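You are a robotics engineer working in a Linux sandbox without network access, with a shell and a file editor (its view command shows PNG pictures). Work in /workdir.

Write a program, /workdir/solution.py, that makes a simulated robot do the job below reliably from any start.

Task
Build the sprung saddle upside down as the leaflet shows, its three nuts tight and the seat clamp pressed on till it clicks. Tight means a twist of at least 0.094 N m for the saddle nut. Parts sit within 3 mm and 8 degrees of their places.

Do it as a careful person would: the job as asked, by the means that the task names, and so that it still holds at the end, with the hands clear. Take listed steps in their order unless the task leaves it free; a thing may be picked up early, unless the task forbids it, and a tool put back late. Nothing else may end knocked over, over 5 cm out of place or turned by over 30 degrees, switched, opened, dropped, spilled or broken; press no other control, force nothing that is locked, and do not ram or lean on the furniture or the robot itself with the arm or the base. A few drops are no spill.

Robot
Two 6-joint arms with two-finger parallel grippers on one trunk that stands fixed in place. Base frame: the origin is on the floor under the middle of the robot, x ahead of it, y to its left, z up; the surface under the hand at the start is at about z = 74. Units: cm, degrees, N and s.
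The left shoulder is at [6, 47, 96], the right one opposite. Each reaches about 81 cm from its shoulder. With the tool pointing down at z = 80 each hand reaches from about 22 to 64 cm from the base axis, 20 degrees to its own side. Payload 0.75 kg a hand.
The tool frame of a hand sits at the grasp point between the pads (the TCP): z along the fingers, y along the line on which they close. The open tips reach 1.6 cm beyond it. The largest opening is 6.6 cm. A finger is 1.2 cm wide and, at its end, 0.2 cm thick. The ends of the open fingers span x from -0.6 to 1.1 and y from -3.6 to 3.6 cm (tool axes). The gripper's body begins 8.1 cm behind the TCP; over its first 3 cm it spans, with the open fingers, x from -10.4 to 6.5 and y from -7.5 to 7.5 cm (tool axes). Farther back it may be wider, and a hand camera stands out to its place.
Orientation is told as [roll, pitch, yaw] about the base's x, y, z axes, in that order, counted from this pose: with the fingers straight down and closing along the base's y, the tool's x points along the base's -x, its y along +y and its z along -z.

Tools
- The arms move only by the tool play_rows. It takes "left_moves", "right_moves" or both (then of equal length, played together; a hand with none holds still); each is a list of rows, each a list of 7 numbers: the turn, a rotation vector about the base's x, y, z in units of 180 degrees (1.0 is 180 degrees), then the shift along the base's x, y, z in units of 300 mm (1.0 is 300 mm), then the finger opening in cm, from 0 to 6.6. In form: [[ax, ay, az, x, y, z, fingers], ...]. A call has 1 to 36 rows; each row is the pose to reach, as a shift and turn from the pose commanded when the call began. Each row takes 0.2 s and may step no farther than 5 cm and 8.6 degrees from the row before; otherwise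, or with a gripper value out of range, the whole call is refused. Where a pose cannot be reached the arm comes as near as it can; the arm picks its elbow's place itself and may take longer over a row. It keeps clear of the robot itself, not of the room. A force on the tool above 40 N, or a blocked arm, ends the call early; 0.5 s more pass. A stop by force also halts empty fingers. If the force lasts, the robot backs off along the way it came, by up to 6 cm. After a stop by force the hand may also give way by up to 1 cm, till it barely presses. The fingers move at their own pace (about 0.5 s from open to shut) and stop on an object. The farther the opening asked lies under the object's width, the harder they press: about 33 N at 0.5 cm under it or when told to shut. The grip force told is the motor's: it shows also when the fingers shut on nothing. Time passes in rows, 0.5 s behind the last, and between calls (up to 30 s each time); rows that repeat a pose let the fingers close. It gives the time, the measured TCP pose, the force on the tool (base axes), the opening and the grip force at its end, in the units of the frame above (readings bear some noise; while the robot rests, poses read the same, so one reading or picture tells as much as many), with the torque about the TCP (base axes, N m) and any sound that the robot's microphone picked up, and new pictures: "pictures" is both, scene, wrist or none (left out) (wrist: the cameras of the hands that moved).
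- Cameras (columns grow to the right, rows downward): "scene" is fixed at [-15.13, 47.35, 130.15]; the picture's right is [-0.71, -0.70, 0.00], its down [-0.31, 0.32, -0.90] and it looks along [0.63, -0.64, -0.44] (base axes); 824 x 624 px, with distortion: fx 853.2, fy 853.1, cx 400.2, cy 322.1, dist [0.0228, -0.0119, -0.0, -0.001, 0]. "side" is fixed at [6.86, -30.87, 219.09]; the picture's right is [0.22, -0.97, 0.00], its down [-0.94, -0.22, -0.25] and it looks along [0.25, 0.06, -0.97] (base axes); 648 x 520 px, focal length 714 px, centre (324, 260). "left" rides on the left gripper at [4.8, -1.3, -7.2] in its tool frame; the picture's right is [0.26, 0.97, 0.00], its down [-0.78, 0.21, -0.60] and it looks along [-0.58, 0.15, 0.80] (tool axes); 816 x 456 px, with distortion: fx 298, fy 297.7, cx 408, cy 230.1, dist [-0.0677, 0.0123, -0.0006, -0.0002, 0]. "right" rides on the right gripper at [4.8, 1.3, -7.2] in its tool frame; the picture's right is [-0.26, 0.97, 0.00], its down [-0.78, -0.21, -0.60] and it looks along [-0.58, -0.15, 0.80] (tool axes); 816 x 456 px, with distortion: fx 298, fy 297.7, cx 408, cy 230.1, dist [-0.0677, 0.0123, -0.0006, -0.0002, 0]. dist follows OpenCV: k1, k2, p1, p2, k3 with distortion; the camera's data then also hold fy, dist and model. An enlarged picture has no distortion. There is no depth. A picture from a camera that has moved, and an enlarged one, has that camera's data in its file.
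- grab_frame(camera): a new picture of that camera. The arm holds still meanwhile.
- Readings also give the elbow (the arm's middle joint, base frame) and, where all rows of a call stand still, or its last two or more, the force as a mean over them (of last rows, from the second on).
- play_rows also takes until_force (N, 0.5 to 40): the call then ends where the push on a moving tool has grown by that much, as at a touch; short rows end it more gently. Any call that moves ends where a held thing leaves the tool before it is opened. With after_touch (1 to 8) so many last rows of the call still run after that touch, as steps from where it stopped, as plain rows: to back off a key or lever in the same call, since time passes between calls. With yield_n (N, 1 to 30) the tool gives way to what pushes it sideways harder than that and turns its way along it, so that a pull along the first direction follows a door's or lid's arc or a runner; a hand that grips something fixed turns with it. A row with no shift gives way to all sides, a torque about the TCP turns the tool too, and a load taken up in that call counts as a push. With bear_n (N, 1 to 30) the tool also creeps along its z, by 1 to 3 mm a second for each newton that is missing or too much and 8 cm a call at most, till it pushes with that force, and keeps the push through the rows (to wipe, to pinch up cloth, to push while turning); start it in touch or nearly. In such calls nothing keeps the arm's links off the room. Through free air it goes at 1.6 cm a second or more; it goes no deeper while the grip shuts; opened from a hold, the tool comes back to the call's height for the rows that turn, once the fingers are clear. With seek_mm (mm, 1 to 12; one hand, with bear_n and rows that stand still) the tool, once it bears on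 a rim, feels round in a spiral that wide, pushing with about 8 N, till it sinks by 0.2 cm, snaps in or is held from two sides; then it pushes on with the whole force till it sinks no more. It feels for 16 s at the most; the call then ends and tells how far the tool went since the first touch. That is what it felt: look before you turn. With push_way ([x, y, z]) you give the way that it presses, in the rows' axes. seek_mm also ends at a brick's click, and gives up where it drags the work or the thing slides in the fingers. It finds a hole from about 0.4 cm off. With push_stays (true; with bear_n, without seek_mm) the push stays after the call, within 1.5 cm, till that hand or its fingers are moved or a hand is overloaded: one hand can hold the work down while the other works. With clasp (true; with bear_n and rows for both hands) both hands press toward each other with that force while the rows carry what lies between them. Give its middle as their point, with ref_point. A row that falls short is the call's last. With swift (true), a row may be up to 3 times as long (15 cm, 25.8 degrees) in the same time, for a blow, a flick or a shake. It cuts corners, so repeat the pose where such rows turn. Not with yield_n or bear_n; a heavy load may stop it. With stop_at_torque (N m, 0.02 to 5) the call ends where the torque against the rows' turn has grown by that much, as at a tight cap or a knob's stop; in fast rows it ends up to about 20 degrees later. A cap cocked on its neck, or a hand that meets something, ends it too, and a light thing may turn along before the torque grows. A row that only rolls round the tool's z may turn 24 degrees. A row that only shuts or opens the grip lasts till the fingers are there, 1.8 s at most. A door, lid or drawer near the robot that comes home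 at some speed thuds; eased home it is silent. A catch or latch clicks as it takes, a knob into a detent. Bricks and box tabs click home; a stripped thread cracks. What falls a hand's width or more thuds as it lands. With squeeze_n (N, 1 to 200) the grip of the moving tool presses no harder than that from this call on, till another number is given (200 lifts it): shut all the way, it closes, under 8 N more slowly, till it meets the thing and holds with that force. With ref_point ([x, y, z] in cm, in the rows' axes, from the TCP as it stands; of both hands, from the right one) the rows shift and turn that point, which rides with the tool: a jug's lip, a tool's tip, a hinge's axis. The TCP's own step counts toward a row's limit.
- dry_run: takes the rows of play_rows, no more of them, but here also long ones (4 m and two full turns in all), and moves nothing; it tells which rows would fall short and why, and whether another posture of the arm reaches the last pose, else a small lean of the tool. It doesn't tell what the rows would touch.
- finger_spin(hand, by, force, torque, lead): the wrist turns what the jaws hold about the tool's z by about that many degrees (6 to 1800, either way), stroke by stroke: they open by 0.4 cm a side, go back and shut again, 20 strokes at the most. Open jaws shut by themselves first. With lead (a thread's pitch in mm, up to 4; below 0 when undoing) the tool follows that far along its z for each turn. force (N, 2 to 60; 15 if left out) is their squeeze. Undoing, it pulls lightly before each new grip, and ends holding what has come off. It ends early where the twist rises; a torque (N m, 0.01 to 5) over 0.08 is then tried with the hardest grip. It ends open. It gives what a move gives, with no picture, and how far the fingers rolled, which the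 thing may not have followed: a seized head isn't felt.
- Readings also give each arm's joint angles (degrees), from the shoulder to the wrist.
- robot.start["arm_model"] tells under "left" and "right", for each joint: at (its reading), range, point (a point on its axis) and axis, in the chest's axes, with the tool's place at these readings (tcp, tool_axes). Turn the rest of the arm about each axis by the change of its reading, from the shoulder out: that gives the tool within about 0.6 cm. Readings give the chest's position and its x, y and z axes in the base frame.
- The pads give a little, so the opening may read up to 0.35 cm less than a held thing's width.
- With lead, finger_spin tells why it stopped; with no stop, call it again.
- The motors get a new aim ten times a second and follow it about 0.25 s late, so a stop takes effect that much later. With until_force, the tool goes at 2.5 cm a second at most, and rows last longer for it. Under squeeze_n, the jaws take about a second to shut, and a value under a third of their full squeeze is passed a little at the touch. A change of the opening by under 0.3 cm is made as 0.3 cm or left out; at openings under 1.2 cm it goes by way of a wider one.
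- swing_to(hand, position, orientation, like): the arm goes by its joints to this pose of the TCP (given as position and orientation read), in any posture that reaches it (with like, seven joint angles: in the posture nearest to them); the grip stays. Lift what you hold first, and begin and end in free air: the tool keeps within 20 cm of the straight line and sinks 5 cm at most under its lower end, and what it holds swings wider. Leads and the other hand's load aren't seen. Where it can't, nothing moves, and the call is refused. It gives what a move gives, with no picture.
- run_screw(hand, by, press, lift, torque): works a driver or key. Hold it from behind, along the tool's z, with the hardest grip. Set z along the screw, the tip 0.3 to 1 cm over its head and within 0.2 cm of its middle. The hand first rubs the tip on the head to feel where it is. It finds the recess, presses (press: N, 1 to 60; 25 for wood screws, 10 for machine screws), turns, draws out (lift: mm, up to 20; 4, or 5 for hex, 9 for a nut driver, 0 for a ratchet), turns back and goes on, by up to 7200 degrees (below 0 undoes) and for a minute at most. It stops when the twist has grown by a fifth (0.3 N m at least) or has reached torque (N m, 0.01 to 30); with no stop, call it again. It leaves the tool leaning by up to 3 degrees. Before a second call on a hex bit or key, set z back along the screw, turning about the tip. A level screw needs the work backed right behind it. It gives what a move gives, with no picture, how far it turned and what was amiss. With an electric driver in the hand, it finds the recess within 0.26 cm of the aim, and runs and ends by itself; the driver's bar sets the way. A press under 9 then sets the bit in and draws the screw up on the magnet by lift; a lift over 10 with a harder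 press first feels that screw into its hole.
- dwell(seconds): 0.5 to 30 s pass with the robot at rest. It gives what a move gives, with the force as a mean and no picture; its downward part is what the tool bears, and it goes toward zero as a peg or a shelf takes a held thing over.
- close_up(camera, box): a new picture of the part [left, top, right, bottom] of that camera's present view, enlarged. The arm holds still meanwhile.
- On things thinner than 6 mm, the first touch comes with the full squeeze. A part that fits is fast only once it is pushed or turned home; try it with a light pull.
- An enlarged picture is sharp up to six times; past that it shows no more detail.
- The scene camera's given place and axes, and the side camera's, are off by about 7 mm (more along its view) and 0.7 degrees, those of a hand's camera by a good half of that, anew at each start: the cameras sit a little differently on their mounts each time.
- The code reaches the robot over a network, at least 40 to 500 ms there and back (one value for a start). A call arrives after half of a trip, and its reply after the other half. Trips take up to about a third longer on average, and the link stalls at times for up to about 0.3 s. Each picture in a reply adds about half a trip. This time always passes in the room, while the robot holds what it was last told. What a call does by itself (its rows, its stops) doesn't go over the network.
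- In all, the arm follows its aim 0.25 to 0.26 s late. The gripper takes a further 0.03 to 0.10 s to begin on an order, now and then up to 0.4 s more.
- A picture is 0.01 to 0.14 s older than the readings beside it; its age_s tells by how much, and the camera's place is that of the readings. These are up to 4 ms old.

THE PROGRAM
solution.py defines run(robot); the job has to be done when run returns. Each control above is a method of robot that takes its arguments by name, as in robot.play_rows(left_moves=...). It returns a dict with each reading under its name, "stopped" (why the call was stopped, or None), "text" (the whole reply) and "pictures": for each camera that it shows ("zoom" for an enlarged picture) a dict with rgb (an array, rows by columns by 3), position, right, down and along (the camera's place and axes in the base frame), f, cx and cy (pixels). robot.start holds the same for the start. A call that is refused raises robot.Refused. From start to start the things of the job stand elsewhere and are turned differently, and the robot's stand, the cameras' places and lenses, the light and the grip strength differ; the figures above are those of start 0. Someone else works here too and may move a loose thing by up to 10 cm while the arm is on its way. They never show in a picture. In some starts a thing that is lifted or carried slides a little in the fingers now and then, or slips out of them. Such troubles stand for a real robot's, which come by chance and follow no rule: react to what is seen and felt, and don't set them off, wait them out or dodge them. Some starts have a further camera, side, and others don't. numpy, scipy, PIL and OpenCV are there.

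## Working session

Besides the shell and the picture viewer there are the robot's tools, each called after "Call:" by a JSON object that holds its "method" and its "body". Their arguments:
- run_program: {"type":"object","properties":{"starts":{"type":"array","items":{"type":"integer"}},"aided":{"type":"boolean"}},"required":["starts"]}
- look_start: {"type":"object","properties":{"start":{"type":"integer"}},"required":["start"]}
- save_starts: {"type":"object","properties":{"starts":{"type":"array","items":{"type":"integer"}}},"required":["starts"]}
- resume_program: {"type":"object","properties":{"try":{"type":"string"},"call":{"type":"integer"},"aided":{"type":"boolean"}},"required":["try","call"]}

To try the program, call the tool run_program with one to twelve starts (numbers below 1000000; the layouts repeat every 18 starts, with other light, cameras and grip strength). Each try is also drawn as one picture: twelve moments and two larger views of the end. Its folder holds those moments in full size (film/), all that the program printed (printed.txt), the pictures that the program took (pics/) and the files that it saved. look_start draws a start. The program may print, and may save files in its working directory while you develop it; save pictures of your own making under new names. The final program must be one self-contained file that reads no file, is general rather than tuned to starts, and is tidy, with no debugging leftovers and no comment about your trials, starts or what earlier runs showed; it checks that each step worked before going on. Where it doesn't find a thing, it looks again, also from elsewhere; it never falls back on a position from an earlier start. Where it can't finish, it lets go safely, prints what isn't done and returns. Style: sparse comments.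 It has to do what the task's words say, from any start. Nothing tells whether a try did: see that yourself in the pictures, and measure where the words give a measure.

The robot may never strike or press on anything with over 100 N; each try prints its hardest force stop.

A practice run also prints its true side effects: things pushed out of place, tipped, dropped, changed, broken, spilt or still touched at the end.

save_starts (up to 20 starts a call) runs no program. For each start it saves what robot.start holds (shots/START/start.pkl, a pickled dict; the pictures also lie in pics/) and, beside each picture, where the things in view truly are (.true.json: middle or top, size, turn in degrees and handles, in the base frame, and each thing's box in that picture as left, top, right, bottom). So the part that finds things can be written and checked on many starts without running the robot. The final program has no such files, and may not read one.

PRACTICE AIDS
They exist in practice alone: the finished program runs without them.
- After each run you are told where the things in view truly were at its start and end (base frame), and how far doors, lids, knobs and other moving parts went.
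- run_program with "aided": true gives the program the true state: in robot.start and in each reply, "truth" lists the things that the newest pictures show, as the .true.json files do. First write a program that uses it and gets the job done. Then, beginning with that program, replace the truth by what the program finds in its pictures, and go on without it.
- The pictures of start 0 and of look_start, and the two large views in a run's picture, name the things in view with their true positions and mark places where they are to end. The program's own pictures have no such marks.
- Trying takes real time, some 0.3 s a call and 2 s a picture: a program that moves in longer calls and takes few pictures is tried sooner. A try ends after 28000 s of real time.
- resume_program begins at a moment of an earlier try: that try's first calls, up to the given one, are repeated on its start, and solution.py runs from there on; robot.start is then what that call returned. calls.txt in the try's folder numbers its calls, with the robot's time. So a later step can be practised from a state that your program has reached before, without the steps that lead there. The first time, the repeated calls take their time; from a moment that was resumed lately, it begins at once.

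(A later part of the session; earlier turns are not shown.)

```bash
cd /workdir; cat src/d_view.py src/e_arm.py
```

```text
# ---------------------------------------------------------------- pictures

class View:
    """A picture with its camera's pose T and the things (shape, pose) that may hide others."""

    def __init__(self, picture):
        self.rgb = picture["rgb"]
        u, _, v = np.linalg.svd(np.column_stack([picture["right"], picture["down"], picture["along"]]))
        self.T = pose(picture["position"], u @ v)
        self.f = np.array([picture["f"], picture.get("fy", picture["f"])])
        self.centre = np.array([picture["cx"], picture["cy"]])
        self.dist = np.zeros(5) if picture.get("dist") is None else np.asarray(picture["dist"], float)
        self.size = np.array(self.rgb.shape[1::-1])
        self.tone = np.sqrt(cv2.GaussianBlur(self.rgb.astype(np.float32), (0, 0), 0.7) + 8) * 20
        self.fingers, self.screens = [], []

    @property
    def eye(self):
        return self.T[:3, 3]

    def lens(self, x):
        k1, k2, p1, p2 = self.dist[:4]
        a, b = x[..., 0], x[..., 1]
        r = np.minimum(a * a + b * b, 4.0)
        gain = 1 + r * (k1 + r * k2)
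        bent = np.stack([a * gain + 2 * p1 * a * b + p2 * (r + 2 * a * a),
                         b * gain + 2 * p2 * a * b + p1 * (r + 2 * b * b)], -1)
        return bent * self.f + self.centre

    def pixel(self, points):
        p = (points - self.eye) @ self.T[:3, :3]
        return self.lens(p[..., :2] / np.maximum(p[..., 2:], 1e-3))

    def ray(self, pixels):
        x = (pixels - self.centre) / self.f
        for _ in range(12):
            x = x + (pixels - self.lens(x)) / self.f
        return np.concatenate([x, np.ones_like(x[..., :1])], -1) @ self.T[:3, :3].T

    def at_height(self, pixels, z):
        ray = self.ray(np.asarray(pixels, float))
        return self.eye + ray * (z - self.eye[2]) / np.minimum(ray[..., 2:], -1e-3)

    def inside(self, pixels, margin=3):
        return ((pixels > margin) & (pixels < self.size - 1 - margin)).all(-1)

    def sees(self, points, grow=0.05):
        seen = self.inside(self.pixel(points))
        for shape, T in self.screens:
            back = inv(T)
            seen[seen] = ~shape.hides(carry(back, points[seen]), carry(back, self.eye), grow)
        return seen

    def box_round(self, point, size):
        """The part of the picture that shows about so many centimetres round the point."""
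        half = self.size / self.size[1] * np.clip(self.f[0] * size / norm(point - self.eye), self.size[1] / 6, self.size[1] - 2) / 2
        middle = np.clip(self.pixel(point), half, self.size - half)
        return [int(v) for v in (*(middle - half), *(middle + half))]

    def cover(self, things):
        """Mask of the pixels that the things take up."""
        mask = np.zeros(self.size[::-1], np.uint8)
        for shape, T in things:
            for hull in shape.hulls:
                points = carry(T, hull)
                points = np.vstack(np.linspace(points, points.mean(0), 8)) if len(hull) < 9 else points
                points = points[(points - self.eye) @ self.T[:3, 2] > 0.3]
                if len(points):
                    cv2.fillConvexPoly(mask, cv2.convexHull(self.pixel(points).clip(-3000, 3000).astype(np.int32)), 1)
        return cv2.dilate(mask, np.ones((3, 3))) > 0

    def outline(self, things, whole=False):
        """The edge samples of things that face the camera and, unless whole, show: points, tangents, weights."""
        rows = []
        for shape, T in things:
            e = shape.edges(carry(inv(T), self.eye))
            rows.append(np.c_[carry(T, e[:, :3]), e[:, 3:6] @ T[:3, :3].T, e[:, 6]])
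        rows = np.vstack(rows)
        rows = rows if whole else rows[self.sees(rows[:, :3])]
        for shape, T in things:
            back = inv(T)
            rows = rows[~shape.hides(carry(back, rows[:, :3]), carry(back, self.eye))]
        return rows[:, :3], rows[:, 3:6], rows[:, 6]

    def normals(self, points, tangents):
        at = self.pixel(points)
        along = unit(self.pixel(points + 0.01 * tangents) - at)
        return at, np.stack([-along[..., 1], along[..., 0]], -1)

    def probe(self, at, normal, reach):
        """Offsets and strengths of the three clearest edges that cross each normal."""
        steps = np.arange(-reach - 2, reach + 3)
        along = normal[:, ::-1] * [1, -1]
        strips = []
        for side in (-1.2, 0, 1.2):
            grid = ((at + side * along)[:, None] + steps[:, None] * normal[:, None]).astype(np.float32)
            strips.append(cv2.remap(self.tone, grid[..., 0], grid[..., 1], cv2.INTER_LINEAR,
                                    borderMode=cv2.BORDER_REPLICATE))
        mean = sum(strips) / 3
        slope = norm(mean[:, 2:] - mean[:, :-2], axis=2) / 2
        skew = norm(strips[2] - strips[0], axis=2)[:, 2:-2] / 2.4
        before, mid, after = slope[:, :-2], slope[:, 1:-1], slope[:, 2:]
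        strength = np.where((mid > before) & (mid >= after), np.maximum(mid - 1.5 * skew, 0), 0)
        offset = steps[2:-2] + np.clip(0.5 * (before - after) / np.minimum(before - 2 * mid + after, -1e-6), -0.5, 0.5)
        best = np.argsort(-strength, axis=1)[:, :3]
        return np.take_along_axis(offset, best, 1), np.take_along_axis(strength, best, 1)


def clearness(strength):
    return strength ** 2 / (strength ** 2 + 6.0 ** 2)


class Fit:
    """Moves things together until their edges lie on those of the pictures.

    sights are pairs of a view and things, prior is the information on the twist about the pivot,
    and reaches are the search widths in pixels.
    """

    def __init__(self, sights, pivot, prior, reaches=(12, 6, 3, 3), start=None):
        self.twist = np.zeros(6) if start is None else np.array(start, float)
        self.pivot, self.score, self.count = pivot, 0.0, 0
        self.info = np.zeros((6, 6))
        for reach in reaches:
            rows = [self.measure(view, things, reach) for view, things in sights]
            J, offset, strength, weight = (np.concatenate(a) for a in zip(*rows))
            self.count = len(J)
            if self.count < 8:
                self.score = 0.0
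                return
            step = np.zeros(6)
            for width in np.geomspace(reach * 0.6, max(reach * 0.2, 0.6), 5):
                miss = offset - (J @ step)[:, None]
                vote = clearness(strength) / (1 + (miss / width) ** 2) ** 2
                pick = vote.argmax(1)[:, None]
                target, w = (np.take_along_axis(a, pick, 1)[:, 0] for a in (offset, vote))
                w = w * weight / (4 * width ** 2)
                self.info = (J.T * w) @ J
                step = np.linalg.solve(self.info + prior, (J.T * w) @ target - prior @ self.twist)
            self.twist = twist_between(np.eye(4), nudged(self.move, step, pivot + self.twist[3:]), pivot)
            miss = offset - (J @ step)[:, None]
            self.score = np.average((clearness(strength) * np.exp(-(miss / 1.5) ** 2)).max(1), weights=weight)

    @property
    def move(self):
        return nudged(np.eye(4), self.twist, self.pivot)

    def measure(self, view, things, reach):
        move = self.move
        points, tangents, weight = view.outline([(shape, move @ T) for shape, T in things])
        if not len(points):
            return np.zeros((0, 6)), np.zeros((0, 3)), np.zeros((0, 3)), weight
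        at, normal = view.normals(points, tangents)
        pull = np.stack([((view.pixel(points + 0.01 * axis) - at) * normal).sum(1) / 0.01 for axis in (X, Y, Z)], 1)
        J = np.c_[np.cross(points - self.pivot - self.twist[3:], pull), pull]
        return (J, *view.probe(at, normal, reach), weight)


def best(fits):
    return max(fits, key=lambda fit: fit.score)


class Scan:
    """The picture's edges sorted by direction, for trying an outline at many places."""

    def __init__(self, view, slop):
        self.view = view
        gx, gy = (cv2.Sobel(view.tone, cv2.CV_32F, *order, scale=1 / 8) for order in ((1, 0), (0, 1)))
        a, b = (gx * gx - gy * gy).sum(2), 2 * (gx * gy).sum(2)
        covered = view.cover(view.screens)
        clear = clearness(np.hypot(a, b) ** 0.5) * ~covered
        double = np.arctan2(b, a)
        layers = np.array([cv2.dilate(clear * np.maximum(np.cos(double - k * np.pi / 4), 0) ** 2, round_brush(slop))
                           for k in range(8)], np.float32)
        layers = np.array([cv2.GaussianBlur(layer, (0, 0), slop / 2) for layer in layers - 0.7 * layers.mean(0)])
        self.layers = np.pad((layers - 0.1) * ~covered, ((0, 0), (1, 1), (1, 1)))

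    def scores(self, things, shifts, samples=60, whole=True):
        """How well the things' outline matches after each of the shifts; what cannot be seen counts as 0."""
        points, tangents, weight = self.view.outline(things, whole)
        if not len(points):
            return np.zeros(len(shifts))
        pick = np.searchsorted(np.cumsum(weight), (np.arange(samples) + 0.5) / samples * weight.sum())
        _, normal = self.view.normals(points[pick], tangents[pick])
        layer = np.round(np.arctan2(normal[:, 1], normal[:, 0]) * 8 / np.pi).astype(int) % 8
        at = (self.view.pixel(points[pick] + shifts[:, None]) + 1.5).clip(0, self.view.size + 1).astype(int)
        return self.layers[layer, at[..., 1], at[..., 0]].mean(1)


def round_brush(r):
    return cv2.getStructuringElement(cv2.MORPH_ELLIPSE, (2 * r + 1,) * 2)


# ---------------------------------------------------------------- arms

UPPER, FORE, HAND, BEND = 30.58, 30.0, 19.98, 78.77 * DEG
LOW, HIGH = np.radians([[-175, -104, 14, -175, -105, -175], [175, 70, 178, 175, 126, 175]])
GIVE = np.radians([0, 0.17, 0.1, 0.4, 0.3, 0])  # per N m
TOOL_AXES = np.array([[0, 0, 1.0], [0, 1, 0], [-1, 0, 0]])


def about(k, a):
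    R = np.zeros(np.shape(a) + (3, 3))
    i, j = (k + 1) % 3, (k + 2) % 3
    R[..., k, k] = 1
    R[..., i, i] = R[..., j, j] = np.cos(a)
    R[..., j, i], R[..., i, j] = np.sin(a), -np.sin(a)
    return R


def links(q):
    q = np.moveaxis(q, -1, 0)
    upper, fore = (about(2, q[0]) @ about(1, a) for a in (q[1] - BEND, q[1] + q[2] - np.pi / 2))
    return upper, fore, fore @ about(0, q[3]) @ about(1, q[4]) @ about(0, q[5])


def forward(q):
    upper, fore, wrist = links(q)
    T = np.tile(np.eye(4), q.shape[:-1] + (1, 1))
    T[..., :3, :3] = wrist @ TOOL_AXES
    T[..., :3, 3] = UPPER * upper[..., 0] + FORE * fore[..., 0] + HAND * wrist[..., 0]
    return T


def inverse(T):
    """Joint angles for tool poses in the shoulder's frame; the arm is straight where they are too far."""
    x, y, z = np.moveaxis(T[..., :3, 3] - HAND * T[..., :3, 2], -1, 0)
    heading, rise, d = np.arctan2(y, x), np.arctan2(z, np.hypot(x, y)), np.sqrt(x * x + y * y + z * z)
    upper = rise + np.arccos(np.clip((UPPER ** 2 + d * d - FORE ** 2) / (2 * UPPER * d), -1, 1))
    fore = rise - np.arccos(np.clip((FORE ** 2 + d * d - UPPER ** 2) / (2 * FORE * d), -1, 1))
    M = about(1, fore) @ about(2, -heading) @ T[..., :3, :3] @ TOOL_AXES.T
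    return np.stack([heading, BEND - upper, np.pi / 2 - fore - BEND + upper, np.arctan2(M[..., 1, 0], -M[..., 2, 0]),
                     np.arccos(np.clip(M[..., 0, 0], -1, 1)), np.arctan2(M[..., 0, 1], M[..., 0, 2])], -1)


def sag_and_friction(q):
    """How far the joints hang below their aim, and how far they trail it."""
    upper, fore, wrist = links(q)
    pitch = about(2, q[0])[:, 1]
    axes = np.array([Z, pitch, pitch, fore[:, 0], fore @ about(0, q[3])[:, 1], Z])
    moments = 0.84 * wrist[:, 0] + np.outer([0, 1, 1, 0, 0, 0], 4.15 * fore[:, 0]) + np.outer([0, 1, 0, 0, 0, 0], 6.74 * upper[:, 0])
    load = (np.cross(moments, -Z) * axes).sum(1)
    return load * GIVE, (abs(load) * [0, 0.075, 0.06, 0, 0, 0] + [0.16, 0.65, 0.2, 0.14, 0.22, 0.21]) * DEG


class Arm:
    """One arm, with a model of where its hand truly is. Pictures of the board keep that model right."""

    SLACK = np.radians([0.03, 0.04, 0.05, 0.1, 0.1, 0.1]) ** 2

    def __init__(self, robot, side):
        self.robot, self.side, self.sign = robot, side, 1 if side == "left" else -1
        start, s = robot.start, self.sign
        self.shoulder = pose(start["chest position"], np.transpose(start["chest axes"])) @ pose((6, 47 * s, -0.02))
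        self.drawn_mount = pose((4.83, -1.28 * s, -7.23), turn(turn_vector(np.column_stack(
            [(0.256 * s, 0.9667, 0), (-0.7756, 0.2056 * s, -0.5968), (-0.577, 0.1527 * s, 0.8024)]))))
        self.mount, self.base, self.flange = self.drawn_mount, self.shoulder, np.eye(4)
        self.offset, self.slack = np.zeros(6), np.zeros(6)
        spread = np.r_[np.radians([0.8, 0.8, 0.8, 3.5, 3.5, 3.5]), np.sqrt(self.SLACK),
                       np.radians([0.4, 0.4, 1]), [1, 1, 0.6], np.radians([0.4] * 3), [0.15] * 3]
        self.doubt = np.diag(spread ** 2)
        self.trim = np.zeros((2, 6))
        self.held, self.grip, self.asked, self.aim = None, None, WIDE, None
        self.read(start)

    # -- where the hand is

    def hand(self, q=None, change=np.zeros(24)):
        joints = (self.q if q is None else q) + self.offset + self.slack + change[:6] + change[6:12]
        base, flange = (nudged(np.eye(4), twist, 0 * Z) for twist in (change[12:18], change[18:]))
        return self.base @ base @ forward(joints) @ self.flange @ flange

    def joints(self, T):
        return inverse(inv(self.base) @ T @ inv(self.flange)) - self.offset - self.slack

    def read(self, reply):
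        told = {key[len(self.side) + 1:]: value for key, value in reply.items() if key.startswith(self.side + "_")}
        q = np.radians(told["joint angles"])[[0, 1, 3, 4, 5, 6]] * np.where([1, 0, 0, 1, 0, 1], -self.sign, 1)
        T = pose(told["position"], Rotation.from_euler("xyz", told["orientation"], degrees=True).as_matrix() @ DOWN)
        J = rates(lambda d: self.shoulder @ forward(q + d), 6, T[:3, 3])
        weight = stiffness(1, 0.13)
        miss = twist_between(self.shoulder @ forward(q), T, T[:3, 3])
        self.q = q + np.linalg.solve(J.T @ weight @ J + np.eye(6) / DEG ** 2, J.T @ weight @ miss)
        self.opening, self.reply = told["opening"], reply

    def view(self, box=None):
        """A new picture, placed by the model."""
        if box is None:
            view = View(self.robot.grab_frame(camera=self.side)["pictures"][self.side])
        else:
            view = View(self.robot.close_up(camera=self.side, box=box)["pictures"]["zoom"])
        self.q = inverse(inv(self.shoulder) @ view.T @ inv(self.drawn_mount))
        self.place(view)
        return view

    def place(self, view):
        hand = self.hand()
        view.T, view.fingers = hand @ self.mount, fingers(self.opening, hand)
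        view.screens = view.fingers
        if self.held:
            self.held.T = hand @ self.grip

    def has(self, kind):
        return -0.5 < self.opening - kind.width < 0.3

    def twist(self):
        """The twist with which the hand turns something clockwise."""
        return -forward(self.q)[:3, 2] @ self.reply[self.side + "_wrist_torque"]

    def sensitivity(self, pivot):
        """How the model's errors show as a twist about the pivot, and how well that twist is known."""
        H = rates(lambda change: self.hand(change=change), 24, pivot)
        return H, np.linalg.inv(H @ self.doubt @ H.T + np.linalg.inv(stiffness(0.04, 0.01)))

    def correct(self, fit, H, prior):
        gain, hand = self.doubt @ H.T, inv(fit.move) @ self.hand()
        self.doubt = self.doubt - gain @ (prior - prior @ np.linalg.solve(prior + fit.info, prior)) @ gain.T
        for _ in range(3):
            change = gain @ prior @ twist_between(self.hand(), hand, fit.pivot)
            self.offset, self.slack = self.offset + change[:6], self.slack + change[6:12]
            self.base = self.base @ nudged(np.eye(4), change[12:18], 0 * Z)
            self.flange = self.flange @ nudged(np.eye(4), change[18:], 0 * Z)

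    def forget(self, travel):
        keep = np.ones(24)
        keep[6:12] = np.exp(-travel / (30 * DEG))
        self.slack = self.slack * keep[6]
        self.doubt = self.doubt * np.outer(keep, keep)
        self.doubt[6:12, 6:12] += np.diag(self.SLACK) * (1 - keep[6] ** 2)

    def find_mount(self):
        """Finds the camera's true seat on the hand from the edges of the fingers."""
        sights = []
        for opening in (1.5, WIDE):
            self.set_fingers(opening)
            view = self.view()
            view.T, view.screens = self.drawn_mount, []
            view.tone = np.log(cv2.GaussianBlur(view.rgb.astype(np.float32), (0, 0), 0.7) + 12) * 90
            sights.append((view, fingers(self.opening)))
        starts = np.c_[np.zeros((7, 3)), 0.35 * np.vstack([0 * Z, np.eye(3), -np.eye(3)])]
        fit = best(Fit(sights, self.drawn_mount[:3, 3], stiffness(0.4, 0.3), (24, 14, 8, 5, 3, 3), start) for start in starts)
        self.mount = inv(fit.move) @ self.drawn_mount
        return fit.score

    # -- moving

    def lead(self, q, way):
        """The aim under which the joints come to q when they run that way (0: at rest)."""
        sag, friction = sag_and_friction(q)
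        return q - sag + way * friction + self.trim[0] * (1 - way) / 2 + self.trim[1] * (1 + way) / 2

    def rebase(self):
        """Makes the commanded pose a known one. Needs a little room round the hand."""
        self.trim[:] = 0
        self.aim = self.lead(self.q, 0)
        T = self.shoulder @ forward(self.aim)
        angles = Rotation.from_matrix(T[:3, :3] @ DOWN).as_euler("xyz", degrees=True)
        self.read(self.robot.swing_to(hand=self.side, position=T[:3, 3].tolist(), orientation=angles.tolist()))

    def rows(self, aims):
        origin, *poses = self.shoulder @ forward(np.vstack([self.aim, *aims]))
        rows = [[*turn_vector(T[:3, :3] @ origin[:3, :3].T) / np.pi, *(T - origin)[:3, 3] / 30, self.asked] for T in poses]
        return {self.side + "_moves": np.array(rows).tolist()}

    def clears_robot(self, hand):
        aims = [*np.linspace(self.aim, self.joints(shifted(hand, 8 * Z)), 5)[1:], self.joints(hand)]
        text = self.robot.dry_run(**self.rows(aims))["text"]
        return not ("robot's body" in text and f"{len(aims)} (" in text)

    def play(self, aims, opening=None, **options):
        self.asked = self.asked if opening is None else opening
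        for first in range(0, len(aims), 36):
            part, before = aims[first:first + 36], self.q
            self.read(self.robot.play_rows(**self.rows(part), **options))
            self.aim = self.lead(self.q, 0) if self.reply["stopped"] else part[-1]
            self.forget(norm((self.q - before) * [1, 1, 1, 1, 1, 0.3]))
            if self.reply["stopped"]:
                raise Stopped(f"the {self.side} arm {self.reply['stopped']}")

    def follow(self, path, speed=17.0, learn=True, opening=None):
        """Runs along a path of joint angles, leading each joint by its friction, and comes to rest."""
        path = np.vstack([self.q, path])
        path = np.vstack([np.linspace(a, b, 4, endpoint=False) for a, b in itertools.pairwise(path)] + [path[-1]])
        poses = forward(path)
        effort = [max(norm((b - a)[:3, 3]) / (speed / 5), norm((b - a)[:3, :3]) / 2 ** 0.5 / (min(speed, 7) * DEG))
                  for a, b in itertools.pairwise(poses)]
        done = np.r_[0, np.cumsum(effort)]
        at = np.linspace(0, done[-1], int(done[-1]) + 2)
        path = np.stack([np.interp(at, done, column) for column in path.T], 1)
        steps = np.diff(path, axis=0)
        ways = np.where(abs(steps) * len(steps) > 0.04 * DEG, np.sign(steps), 0)
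        aims = [self.lead(path[0], 0.8 * ways[0])] + [self.lead(q, way) for q, way in zip(path[1:], ways)]
        self.play(paced([self.aim] + aims + [aims[-1], self.lead(path[-1], 0)]), opening)
        if learn:
            miss = np.clip(path[-1] - self.q, -0.5 * DEG, 0.5 * DEG)
            self.trim = np.clip(self.trim + 0.3 * miss * [ways[-1] < 0, ways[-1] > 0], -0.45 * DEG, 0.45 * DEG)

    def glide(self, T, speed=4.0, **options):
        """Moves the hand along a straight line."""
        start = self.hand()
        twist = twist_between(start, T, start[:3, 3])
        path = self.joints(np.array([nudged(start, u * twist, start[:3, 3]) for u in np.linspace(0, 1, 7)[1:]]))
        path = np.unwrap(np.vstack([self.q, path]), axis=0)[1:]
        if (path < LOW + 2 * DEG).any() or (path > HIGH - 2 * DEG).any():
            raise Trouble(f"the {self.side} arm cannot reach")
        self.follow(path, speed, **options)

    def trim_wrist(self, points, targets):
        """Brings points of the hand over their targets with the light wrist joints alone."""
        now = carry(self.hand(), points)
        J = np.vstack([rates(lambda d: self.hand(self.q + np.r_[0 * Z, d]), 3, point)[3:5] for point in now])
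        step = np.linalg.solve(J.T @ J + 9 * np.eye(3), J.T @ (targets - now)[:, :2].ravel())
        self.follow(self.q + np.r_[0 * Z, step], 4)

    def set_fingers(self, opening, **options):
        self.play([self.aim] * 2, opening, **options)

    def roll(self, degrees, step=23, **options):
        end = self.aim + np.r_[np.zeros(5), degrees * DEG]
        self.play(np.linspace(self.aim, end, int(abs(degrees) / step) + 2)[1:], **options)

    def press(self, newtons):
        """Pushes straight down: each joint is aimed as far ahead as it gives under that force."""
        lever = rates(lambda d: forward(self.q + d), 6, forward(self.q)[:3, 3])[5] / 100
        aim = self.lead(self.q, -np.sign(lever) * (abs(lever) > 0.03)) - GIVE * lever * newtons
        self.play([*np.linspace(self.aim, aim, 5)[1:], aim, aim])


def paced(aims):
    """The aims after the first, with more between those that lie too far apart for one row."""
    rows = []
    for a, b in itertools.pairwise(aims):
        change = forward(b) - forward(a)
        n = int(max(norm(change[:3, 3]) / 4.7, norm(change[:3, :3]) / 2 ** 0.5 / (8.2 * DEG))) + 1
        rows += list(np.linspace(a, b, n + 1)[1:])
    return rows
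```

```bash
cd /workdir; cat src/f_site.py src/g_plan.py
```

```text
# ---------------------------------------------------------------- the work place

class Part:
    def __init__(self, kind, T):
        self.kind, self.T, self.fitted = kind, T, False

    @property
    def thing(self):
        return self.kind.shape, self.T

    @property
    def place(self):
        return carry(self.T, self.kind.middle)

    @property
    def skin(self):
        return carry(self.T, self.kind.shape.skin(0.6))


class Relief:
    """Height of everything over the table, widened by several margins."""

    CELL, CORNER, SIZE = 0.2, np.array([-60, -85]), np.array([600, 850])

    def __init__(self, things):
        self.maps = {0: np.full(self.SIZE, TABLE, np.float32)}
        for hull in sorted((carry(T, hull) for shape, T in things for hull in shape.hulls), key=lambda h: h[:, 2].max()):
            cv2.fillConvexPoly(self.maps[0], cv2.convexHull(self.cells(hull)[:, ::-1].copy()), float(hull[:, 2].max()))

    def cells(self, points):
        return ((points[..., :2] - self.CORNER) / self.CELL + 0.5).clip(0, self.SIZE - 1).astype(np.int32)

    def height(self, points, margin=0):
        if margin not in self.maps:
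            self.maps[margin] = cv2.dilate(self.maps[0], round_brush(round(margin / self.CELL)))
        cells = self.cells(points)
        return self.maps[margin][cells[..., 0], cells[..., 1]]

    def room(self, points, margin):
        """The least height of a set of points over what is near them."""
        return (points[..., 2] - self.height(points, margin)).min(-1)

    def admits(self, part):
        skin = part.skin
        return np.mean(skin[:, 2] < self.height(skin) - 0.5) < 0.2


def floor_under(points):
    x, y = points[..., 0], points[..., 1]
    pan = abs(y - 1) < np.interp(x, (-12, -5, -1, 4, 8, 11), (1, 2.3, 4.2, 8, 9, 6), left=-1, right=-1)
    pegs = np.array(NUT_PEGS + WASHER_PEGS)
    peg = (norm(points[..., None, :2] - pegs[:, :2], axis=-1) < 0.6).any(-1)
    return np.select([pan, peg, (abs(x) < 15) & (abs(y) < 32.5)], [PLATE, pegs[0, 2], BOARD_TOP], TABLE)


def at_rest(part):
    """The pose of rest on a level floor that the part is close to, or None."""
    T = part.T
    for rest in part.kind.rests if part.kind is not FRAME else ():
        heading = T[:2, 2 if rest else 0]
        guess = pose(T[:3, 3]) @ spin(Z, np.arctan2(heading[1], heading[0]) / DEG) @ spin(Y, rest)
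        off = min(angle(guess[:3, 2], side * T[:3, 2]) for side in (1, -1))
        guess = part.kind.laid(guess, floor_under(part.place))
        if off < 6 and abs(guess[2, 3] - T[2, 3]) < 0.3:
            return guess
    return None


def best_places(scans, shape, postures, shifts, samples):
    """For each posture, the score and the pose where the shape matches the pictures best."""
    found = []
    for T in postures:
        scores = sum(scan.scores([(shape, T)], shifts, samples) for scan in scans) / len(scans) ** 0.5
        found.append((scores.max(), shifted(T, shifts[scores.argmax()])))
    return sorted(found, key=lambda entry: -entry[0])


class Site:
    """What is known about the board, the saddle, the leaflet and the parts."""

    def __init__(self):
        self.saddle, self.robot, self.leaflet, self.parts = np.eye(4), None, None, []

    @property
    def nest(self):
        return [(BOARD, np.eye(4)), (SADDLE, self.saddle)]

    def things(self, without=()):
        return [part.thing for part in self.parts if part not in without]

    def missing(self, kind):
        return kind.count - sum(part.kind is kind for part in self.parts)

    def relief(self, *without, unseen=False):
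        """With unseen, it allows for parts that have not been found."""
        if self.robot is None:
            return Relief([])
        leaflet = (ANY_LEAFLET, np.eye(4)) if self.leaflet is None else (LEAFLET, self.leaflet)
        return Relief(self.nest + [(ROBOT, self.robot), leaflet] + [(ANY_PART, np.eye(4))] * unseen + self.things(without))

    def look(self, arm):
        view = arm.view()
        self.register(arm, view)
        return view

    def register(self, arm, view, start=None):
        """Corrects the arm's model by where the board and the saddle show in the picture."""
        view.screens = view.fingers + self.things()
        pivot = carry(view.T, 20 * Z)
        H, prior = arm.sensitivity(pivot)
        spread = np.sqrt(np.diag(np.linalg.inv(prior))) * view.f[0] / [1, 1, 1, 20, 20, 20]
        widest = np.clip(4 * spread.max(), 5, 16)
        reaches = np.geomspace(widest, 3, 2 + int(widest / 4)).round().astype(int)
        fit = Fit([(view, self.nest)], pivot, prior, reaches, start)
        if fit.score < 0.55 and fit.count > 40 and spread.max() > 1.5:
            steps = np.linspace(-1, 1, 25) * min(0.3 * spread.max(), 4)
            shifts = grid(steps, steps, [0])
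            start = np.r_[0 * Z, shifts[Scan(view, 3).scores(self.nest, shifts, 200, whole=False).argmax()]]
            fit = best([fit, Fit([(view, self.nest)], pivot, prior, reaches, start)])
        good = fit.score > 0.4 and fit.count > 40
        if good:
            arm.correct(fit, H, prior)
        arm.place(view)
        return good

    def find_board(self, arm, view):
        """Searches the arm's picture for the saddle, and counts the arm's place from the board from then on."""
        middle = view.at_height(view.centre, TABLE) * [1, 1, 0]
        found = best_places([Scan(view, 4)], SADDLE, [pose(middle) @ spin(Z, yaw) for yaw in range(-32, 33, 4)],
                            grid(np.arange(-22, 22, 0.6), np.arange(-30, 30, 0.6), [0]), 120)
        base, doubt, fits = arm.base, arm.doubt, []
        arm.doubt = doubt.copy()
        arm.doubt[14:17, 14:17] += np.diag([8 * DEG, 8, 8]) ** 2
        for _, T in found[:4]:
            arm.base = inv(T) @ base
            arm.place(view)
            pivot = carry(view.T, 20 * Z)
            fit = Fit([(view, self.nest)], pivot, arm.sensitivity(pivot)[1], (20, 16, 12, 8, 6, 4, 3))
            fits.append((fit.score, arm.base, fit.twist))
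        score, arm.base, twist = max(fits, key=lambda entry: entry[0])
        arm.place(view)
        if score > 0.42 and self.register(arm, view, twist):
            self.robot = arm.base @ inv(arm.shoulder)
            return True
        arm.base, arm.doubt = base, doubt
        return False

    def track_saddle(self, views):
        """The saddle has some play in its nest."""
        for view in views:
            view.screens = view.fingers + self.things()
        sights, pivot = [(view, self.nest[1:]) for view in views], carry(self.saddle, PLATE * Z)
        fit = Fit(sights, pivot, stiffness((0.05, 0.05, 0.5), (0.1, 0.1, 0.01)), (6, 4, 3))
        if fit.score < 0.45 and fit.count > 80:
            steps = np.arange(-1.2, 1.3, 0.15)
            found = best_places([Scan(views[0], 3)], SADDLE, [spin(Z, yaw) for yaw in range(-7, 8)], grid(steps, steps, [0]), 200)
            start = twist_between(self.saddle, found[0][1], pivot)
            fit = best([fit, Fit(sights, pivot, stiffness((0.05, 0.05, 4), (1, 1, 0.01)), (8, 5, 3), start)])
        if fit.score > 0.35 and fit.count > 40:
            level = nudged(np.eye(4), fit.twist * [0, 0, 1, 1, 1, 0], pivot)
            self.saddle = level @ self.saddle
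            for part in self.parts:
                part.T = level @ part.T if part.fitted else part.T

    def refit(self, part, views, turn_sd, shift_sd, reaches=(12, 7, 4, 3), axes=np.eye(3)):
        """Moves a part that is about where it is believed to be onto its edges, and tells how well it matches."""
        for view in views:
            view.screens = view.fingers + self.things([part]) + self.nest[1:]
        fit = Fit([(view, [part.thing]) for view in views], part.place, stiffness(turn_sd, shift_sd, axes), reaches)
        part.T = fit.move @ part.T
        return fit.score * min(fit.count / 25, 1)

    def find_leaflet(self, views):
        for view in views:
            view.screens = view.fingers + self.nest[1:]
        scans, found = [Scan(view, 5) for view in views], []
        for y in (-15, 0, 15):
            postures = [pose((30, y, 0)) @ spin(Z, yaw) for yaw in range(-24, 25, 4)]
            found += best_places(scans, LEAFLET, postures, grid(np.arange(-8, 12, 0.8), np.arange(-8, 8, 0.8), [0]), 100)[:3]
        prior = stiffness((0.1, 0.1, 3), (1, 1, 0.05))
        fit, T = max(((Fit([(view, [(LEAFLET, T)]) for view in views], carry(T, 80 * Z), prior), T) for _, T in found),
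                     key=lambda entry: entry[0].score)
        if fit.score > 0.4:
            self.leaflet = fit.move @ T

    def find_parts(self, views, low, high):
        """Searches the pictures for the missing parts between two corners."""
        for view in views:
            view.screens = view.fingers + self.things() + [(LEAFLET, self.leaflet)] * (self.leaflet is not None)
        scans, tiles = [Scan(view, 3) for view in views], []
        cuts = [np.linspace(a, b, 2 * int((b - a) / 11 + 0.9) + 1) for a, b in zip(low, high)]
        steps = [np.arange(c[0] - c[1], c[1] - c[0], 0.4) for c in cuts]
        for middle in grid(cuts[0][1::2], cuts[1][1::2], [0]):
            spots = middle + grid(*steps, [0])
            spots[:, 2] = floor_under(spots)
            middle[2] = BOARD_TOP
            worth = np.array([view.sees(spots[::7] + Z).mean() / norm(view.eye - middle) ** 2 for view in views])
            tiles.append((middle, spots - middle, [scans[k] for k in np.argsort(-worth)[:4] if worth[k] > 0]))
        for kind in filter(self.missing, KINDS):
            postures = list(kind.postures(min(50 / kind.radius, 20)))
            found = [entry for middle, shifts, near in tiles if near for part in self.portions(kind, shifts)
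                     for entry in best_places(near, kind.shape, shifted(np.array(postures), middle), part, 40)[:3]]
            self.choose(kind, sorted(found, key=lambda entry: -entry[0]), views)

    @staticmethod
    def portions(kind, shifts):
        """Small parts may lie several to a tile."""
        if kind.radius > 2.5:
            return [shifts]
        cells = np.floor(shifts[:, :2] / 3) @ [100, 1]
        return [shifts[cells == cell] for cell in np.unique(cells)]

    def choose(self, kind, found, views):
        """Measures the likeliest places, and takes on those where a part does lie."""
        relief, scored = self.relief(), []
        for part in itertools.islice(filter(relief.admits, (Part(kind, T) for _, T in found)), 8 + 4 * kind.count):
            near = [view for view in views if norm(view.eye - part.place) < 48]
            if near:
                self.refit(part, near, 8, 0.5, (8, 6, 4))
                scored.append((self.refit(part, near, 5, 0.2, (4, 3)), part))
        for score, part in sorted(scored, key=lambda entry: -entry[0]):
            if score > 0.36 and self.missing(kind) and relief.admits(part):
                self.parts.append(part)
                relief = self.relief()


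# ---------------------------------------------------------------- planning

def hand_room(relief, hands, opening, margin):
    """Room under the fingers and under the gripper's body at each of the hand poses."""
    tips = np.vstack([carry(T, shape.skin(0.5)) for shape, T in fingers(opening)])
    return relief.room(carry(hands, tips[tips[:, 2] > -5.1]), margin), relief.room(carry(hands, BODY.skin(2.0)), margin + 1)


def posture_cost(arm, hands):
    q = arm.joints(hands) / DEG
    bend = np.maximum(q[..., 2] - 11.2, 1)
    cost = (40 / bend) ** 2 + (q[..., 3] / 50) ** 2 + (q[..., 5] / 170) ** 4 + (np.maximum(40 - q[..., 4], 0) / 12) ** 2
    return np.where((q > LOW / DEG + 6).all(-1) & (q < HIGH / DEG - 6).all(-1), cost, np.inf)


def hand_costs(arm, relief, hands, opening, rise, leeway=0.0):
    """How awkward it is to work at each hand pose, coming down to it from so far above."""
    cost = posture_cost(arm, hands) + 0.3 * posture_cost(arm, shifted(hands, rise * Z)) + 40 * hands[..., 2, 1] ** 2
    usable = (cost < 14) & (hands[..., 2, 2] < -0.5)
    cost[~usable] = np.inf
    if usable.any():
        tips, body = hand_room(relief, hands[usable], opening, 0.2)
        near = np.minimum(*hand_room(relief, hands[usable], opening, 0.6))
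        cost[usable] += np.where((tips > 0.05 - leeway) & (body > 0.4 - leeway), 2.0 * (near < 0) + 3.0 * (tips < 0.05) + np.maximum(2 - body, 0), np.inf)
    return cost


def route(arm, relief, goal, opening):
    """A way by the joints to the goal, lifted and drawn in just enough to clear everything."""
    ends = np.array([arm.q, goal])
    lifts = np.radians([[0, -up, pull, 0, -pull / 2, 0] for up in (0, 3, 6, 10, 15, 22, 32) for pull in (0, 16)])
    lifts[:, 1] -= lifts[:, 2] * 0.65
    options = sorted(itertools.product(lifts, lifts), key=lambda pair: norm(pair[0]) + norm(pair[1]))
    choice = (np.inf, None)
    for a, b in options:
        effort = norm(a) + norm(b)
        if effort > choice[0]:
            break
        stops = np.array([ends[0], ends[0] + a, ends[1] + b, ends[1]])
        if (stops[1:3] < LOW).any() or (stops[1:3] > HIGH).any():
            continue
        path = np.vstack([np.linspace(p, q, 2 + int(norm((q - p) * [55, 55, 40, 20, 20, 11]) / 1.5))
                          for p, q in itertools.pairwise(stops)])
        hands = arm.hand(path)
        room = np.minimum(*hand_room(relief, hands, opening, 1.0))
        if arm.held:
            room = np.minimum(room, relief.room(carry(hands @ arm.grip, arm.held.kind.shape.skin(1.0)), 1.0))
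        away = np.minimum(*(norm(hands[:, :3, 3] - hands[k, :3, 3], axis=1) for k in (0, -1)))
        wanted = np.minimum(1.8, min(room[0], room[-1]) - 0.3 + 0.7 * away)
        cost = effort + 2 * np.maximum(wanted - room, 0).max()
        if cost < choice[0]:
            choice = (cost, stops[1:])
    if choice[0] > 4:
        raise Trouble(f"no free way for the {arm.side} arm")
    return choice[1]


def outlooks(arm, relief, spots, height):
    """Hand poses that have the camera at that height, and how well it sees each of the spots from them."""
    turns = np.array([spin(Z, yaw) @ spin(Y, lean) @ pose(R=DOWN) for yaw in range(0, 360, 30) for lean in (15, 35)])
    eye = arm.mount[:3, 3]
    hands = np.vstack([shifted(turns, place) for place in grid(range(-22, 15, 9), range(-45, 46, 9), [height])])
    hands[:, :3, 3] -= hands[:, :3, :3] @ eye
    hands = hands[posture_cost(arm, hands) < 6]
    hands = hands[np.minimum(*hand_room(relief, hands, WIDE, 2.0)) > 2.5]
    points = carry(np.linalg.inv(hands), spots)
    x, y, z = np.moveaxis(carry(inv(arm.mount), points), -1, 0)
    seen = (abs(x) < 1.15 * z) & (abs(y) < 0.68 * z)
    for shape, T in fingers(WIDE):
        seen[seen] = ~shape.hides(carry(inv(T), points[seen]), carry(inv(T), eye), 0.3)
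    steepness = (height - spots[:, 2]) / norm(points - eye, axis=-1)
    return hands, seen * np.clip((steepness - 0.6) / 0.25, 0, 1)


class Stand:
    """A pose for a part, with the cost of working there for each arm, grip and way round."""

    def __init__(self, arms, relief, kind, T, turns, rise=3.5, lean_sd=30):
        self.T, self.turns, self.rise = T, turns, rise
        self.hands = T @ turns @ kind.grips[:, None]
        self.costs = np.array([hand_costs(arm, relief, self.hands, kind.gap, rise) for arm in arms])
        self.costs += (np.arccos(-self.hands[..., 2, 2].clip(-1, 1)) / (lean_sd * DEG)) ** 2


def relay_stands(arms, relief, kind):
    """Free, level places where a part can be put down to be taken anew."""
    spots = grid(np.arange(-12, 13, 2), np.arange(-26, 29, 2), [BOARD_TOP])
    spots = spots[relief.height(spots, min(kind.radius + 1.2, 6)) < BOARD_TOP + 0.05]
    chosen = []
    for weights in ((1, 1), (1, 0.1), (0.1, 1)) * 2:
        far = sum(w * np.maximum(norm((spots - arm.base[:3, 3])[:, :2], axis=1) - 45, 0) ** 2 for w, arm in zip(weights, arms))
        far = far + 150 * (relief.height(spots, kind.radius + 3.0) > BOARD_TOP + 1.6) + 0.01 * (spots[:, 1] - 10) ** 2
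        chosen += [k for k in np.argsort(far) if all(norm(spots[k] - spots[j]) > 5 for j in chosen)][:1]
    parts = [Part(kind, shifted(T, spots[k])) for k in chosen for T in kind.postures(30, kind.rests[:2])]
    return [Stand(arms, relief, kind, part.T, kind.turns) for part in parts if relief.room(part.skin, 0.6) > -0.1]


def first_leg(sources, goal, relays):
    """The cost of the cheapest chain of moves, its source, arm and grip, and the stand that it first leads to."""
    stands = [goal] + relays
    costs = np.array([stand.costs.min(-1) for stand in stands])
    to_go = np.r_[0, np.full(len(relays), np.inf)]
    for _ in range(3):
        onward = (costs + to_go[:, None, None]).min(0)
        to_go[1:] = (costs[1:] + onward).min((1, 2)) + 4
    total = np.array([source.costs.min(-1) + costs + to_go[:, None, None] for source in sources])
    source, k, arm, grip = np.unravel_index(total.argmin(), total.shape)
    return total.min(), source, arm, grip, stands[k]


def spanner_pose(arm, place):
    """The least lean, and the way to lean, with which the arm can roll its fingers round a nut at that place."""
    away = place - arm.base[:3, 3]
    for lean in range(0, 37, 2):
        frame = spin(Z, np.arctan2(away[1], away[0]) / DEG) @ spin(Y, -lean) @ pose(R=DOWN)
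        if arm.joints(pose(place + 2.5 * Z) @ frame @ pose(-TIP * Z))[2] > 30 * DEG:
            return lean, frame
    return np.inf, None
```

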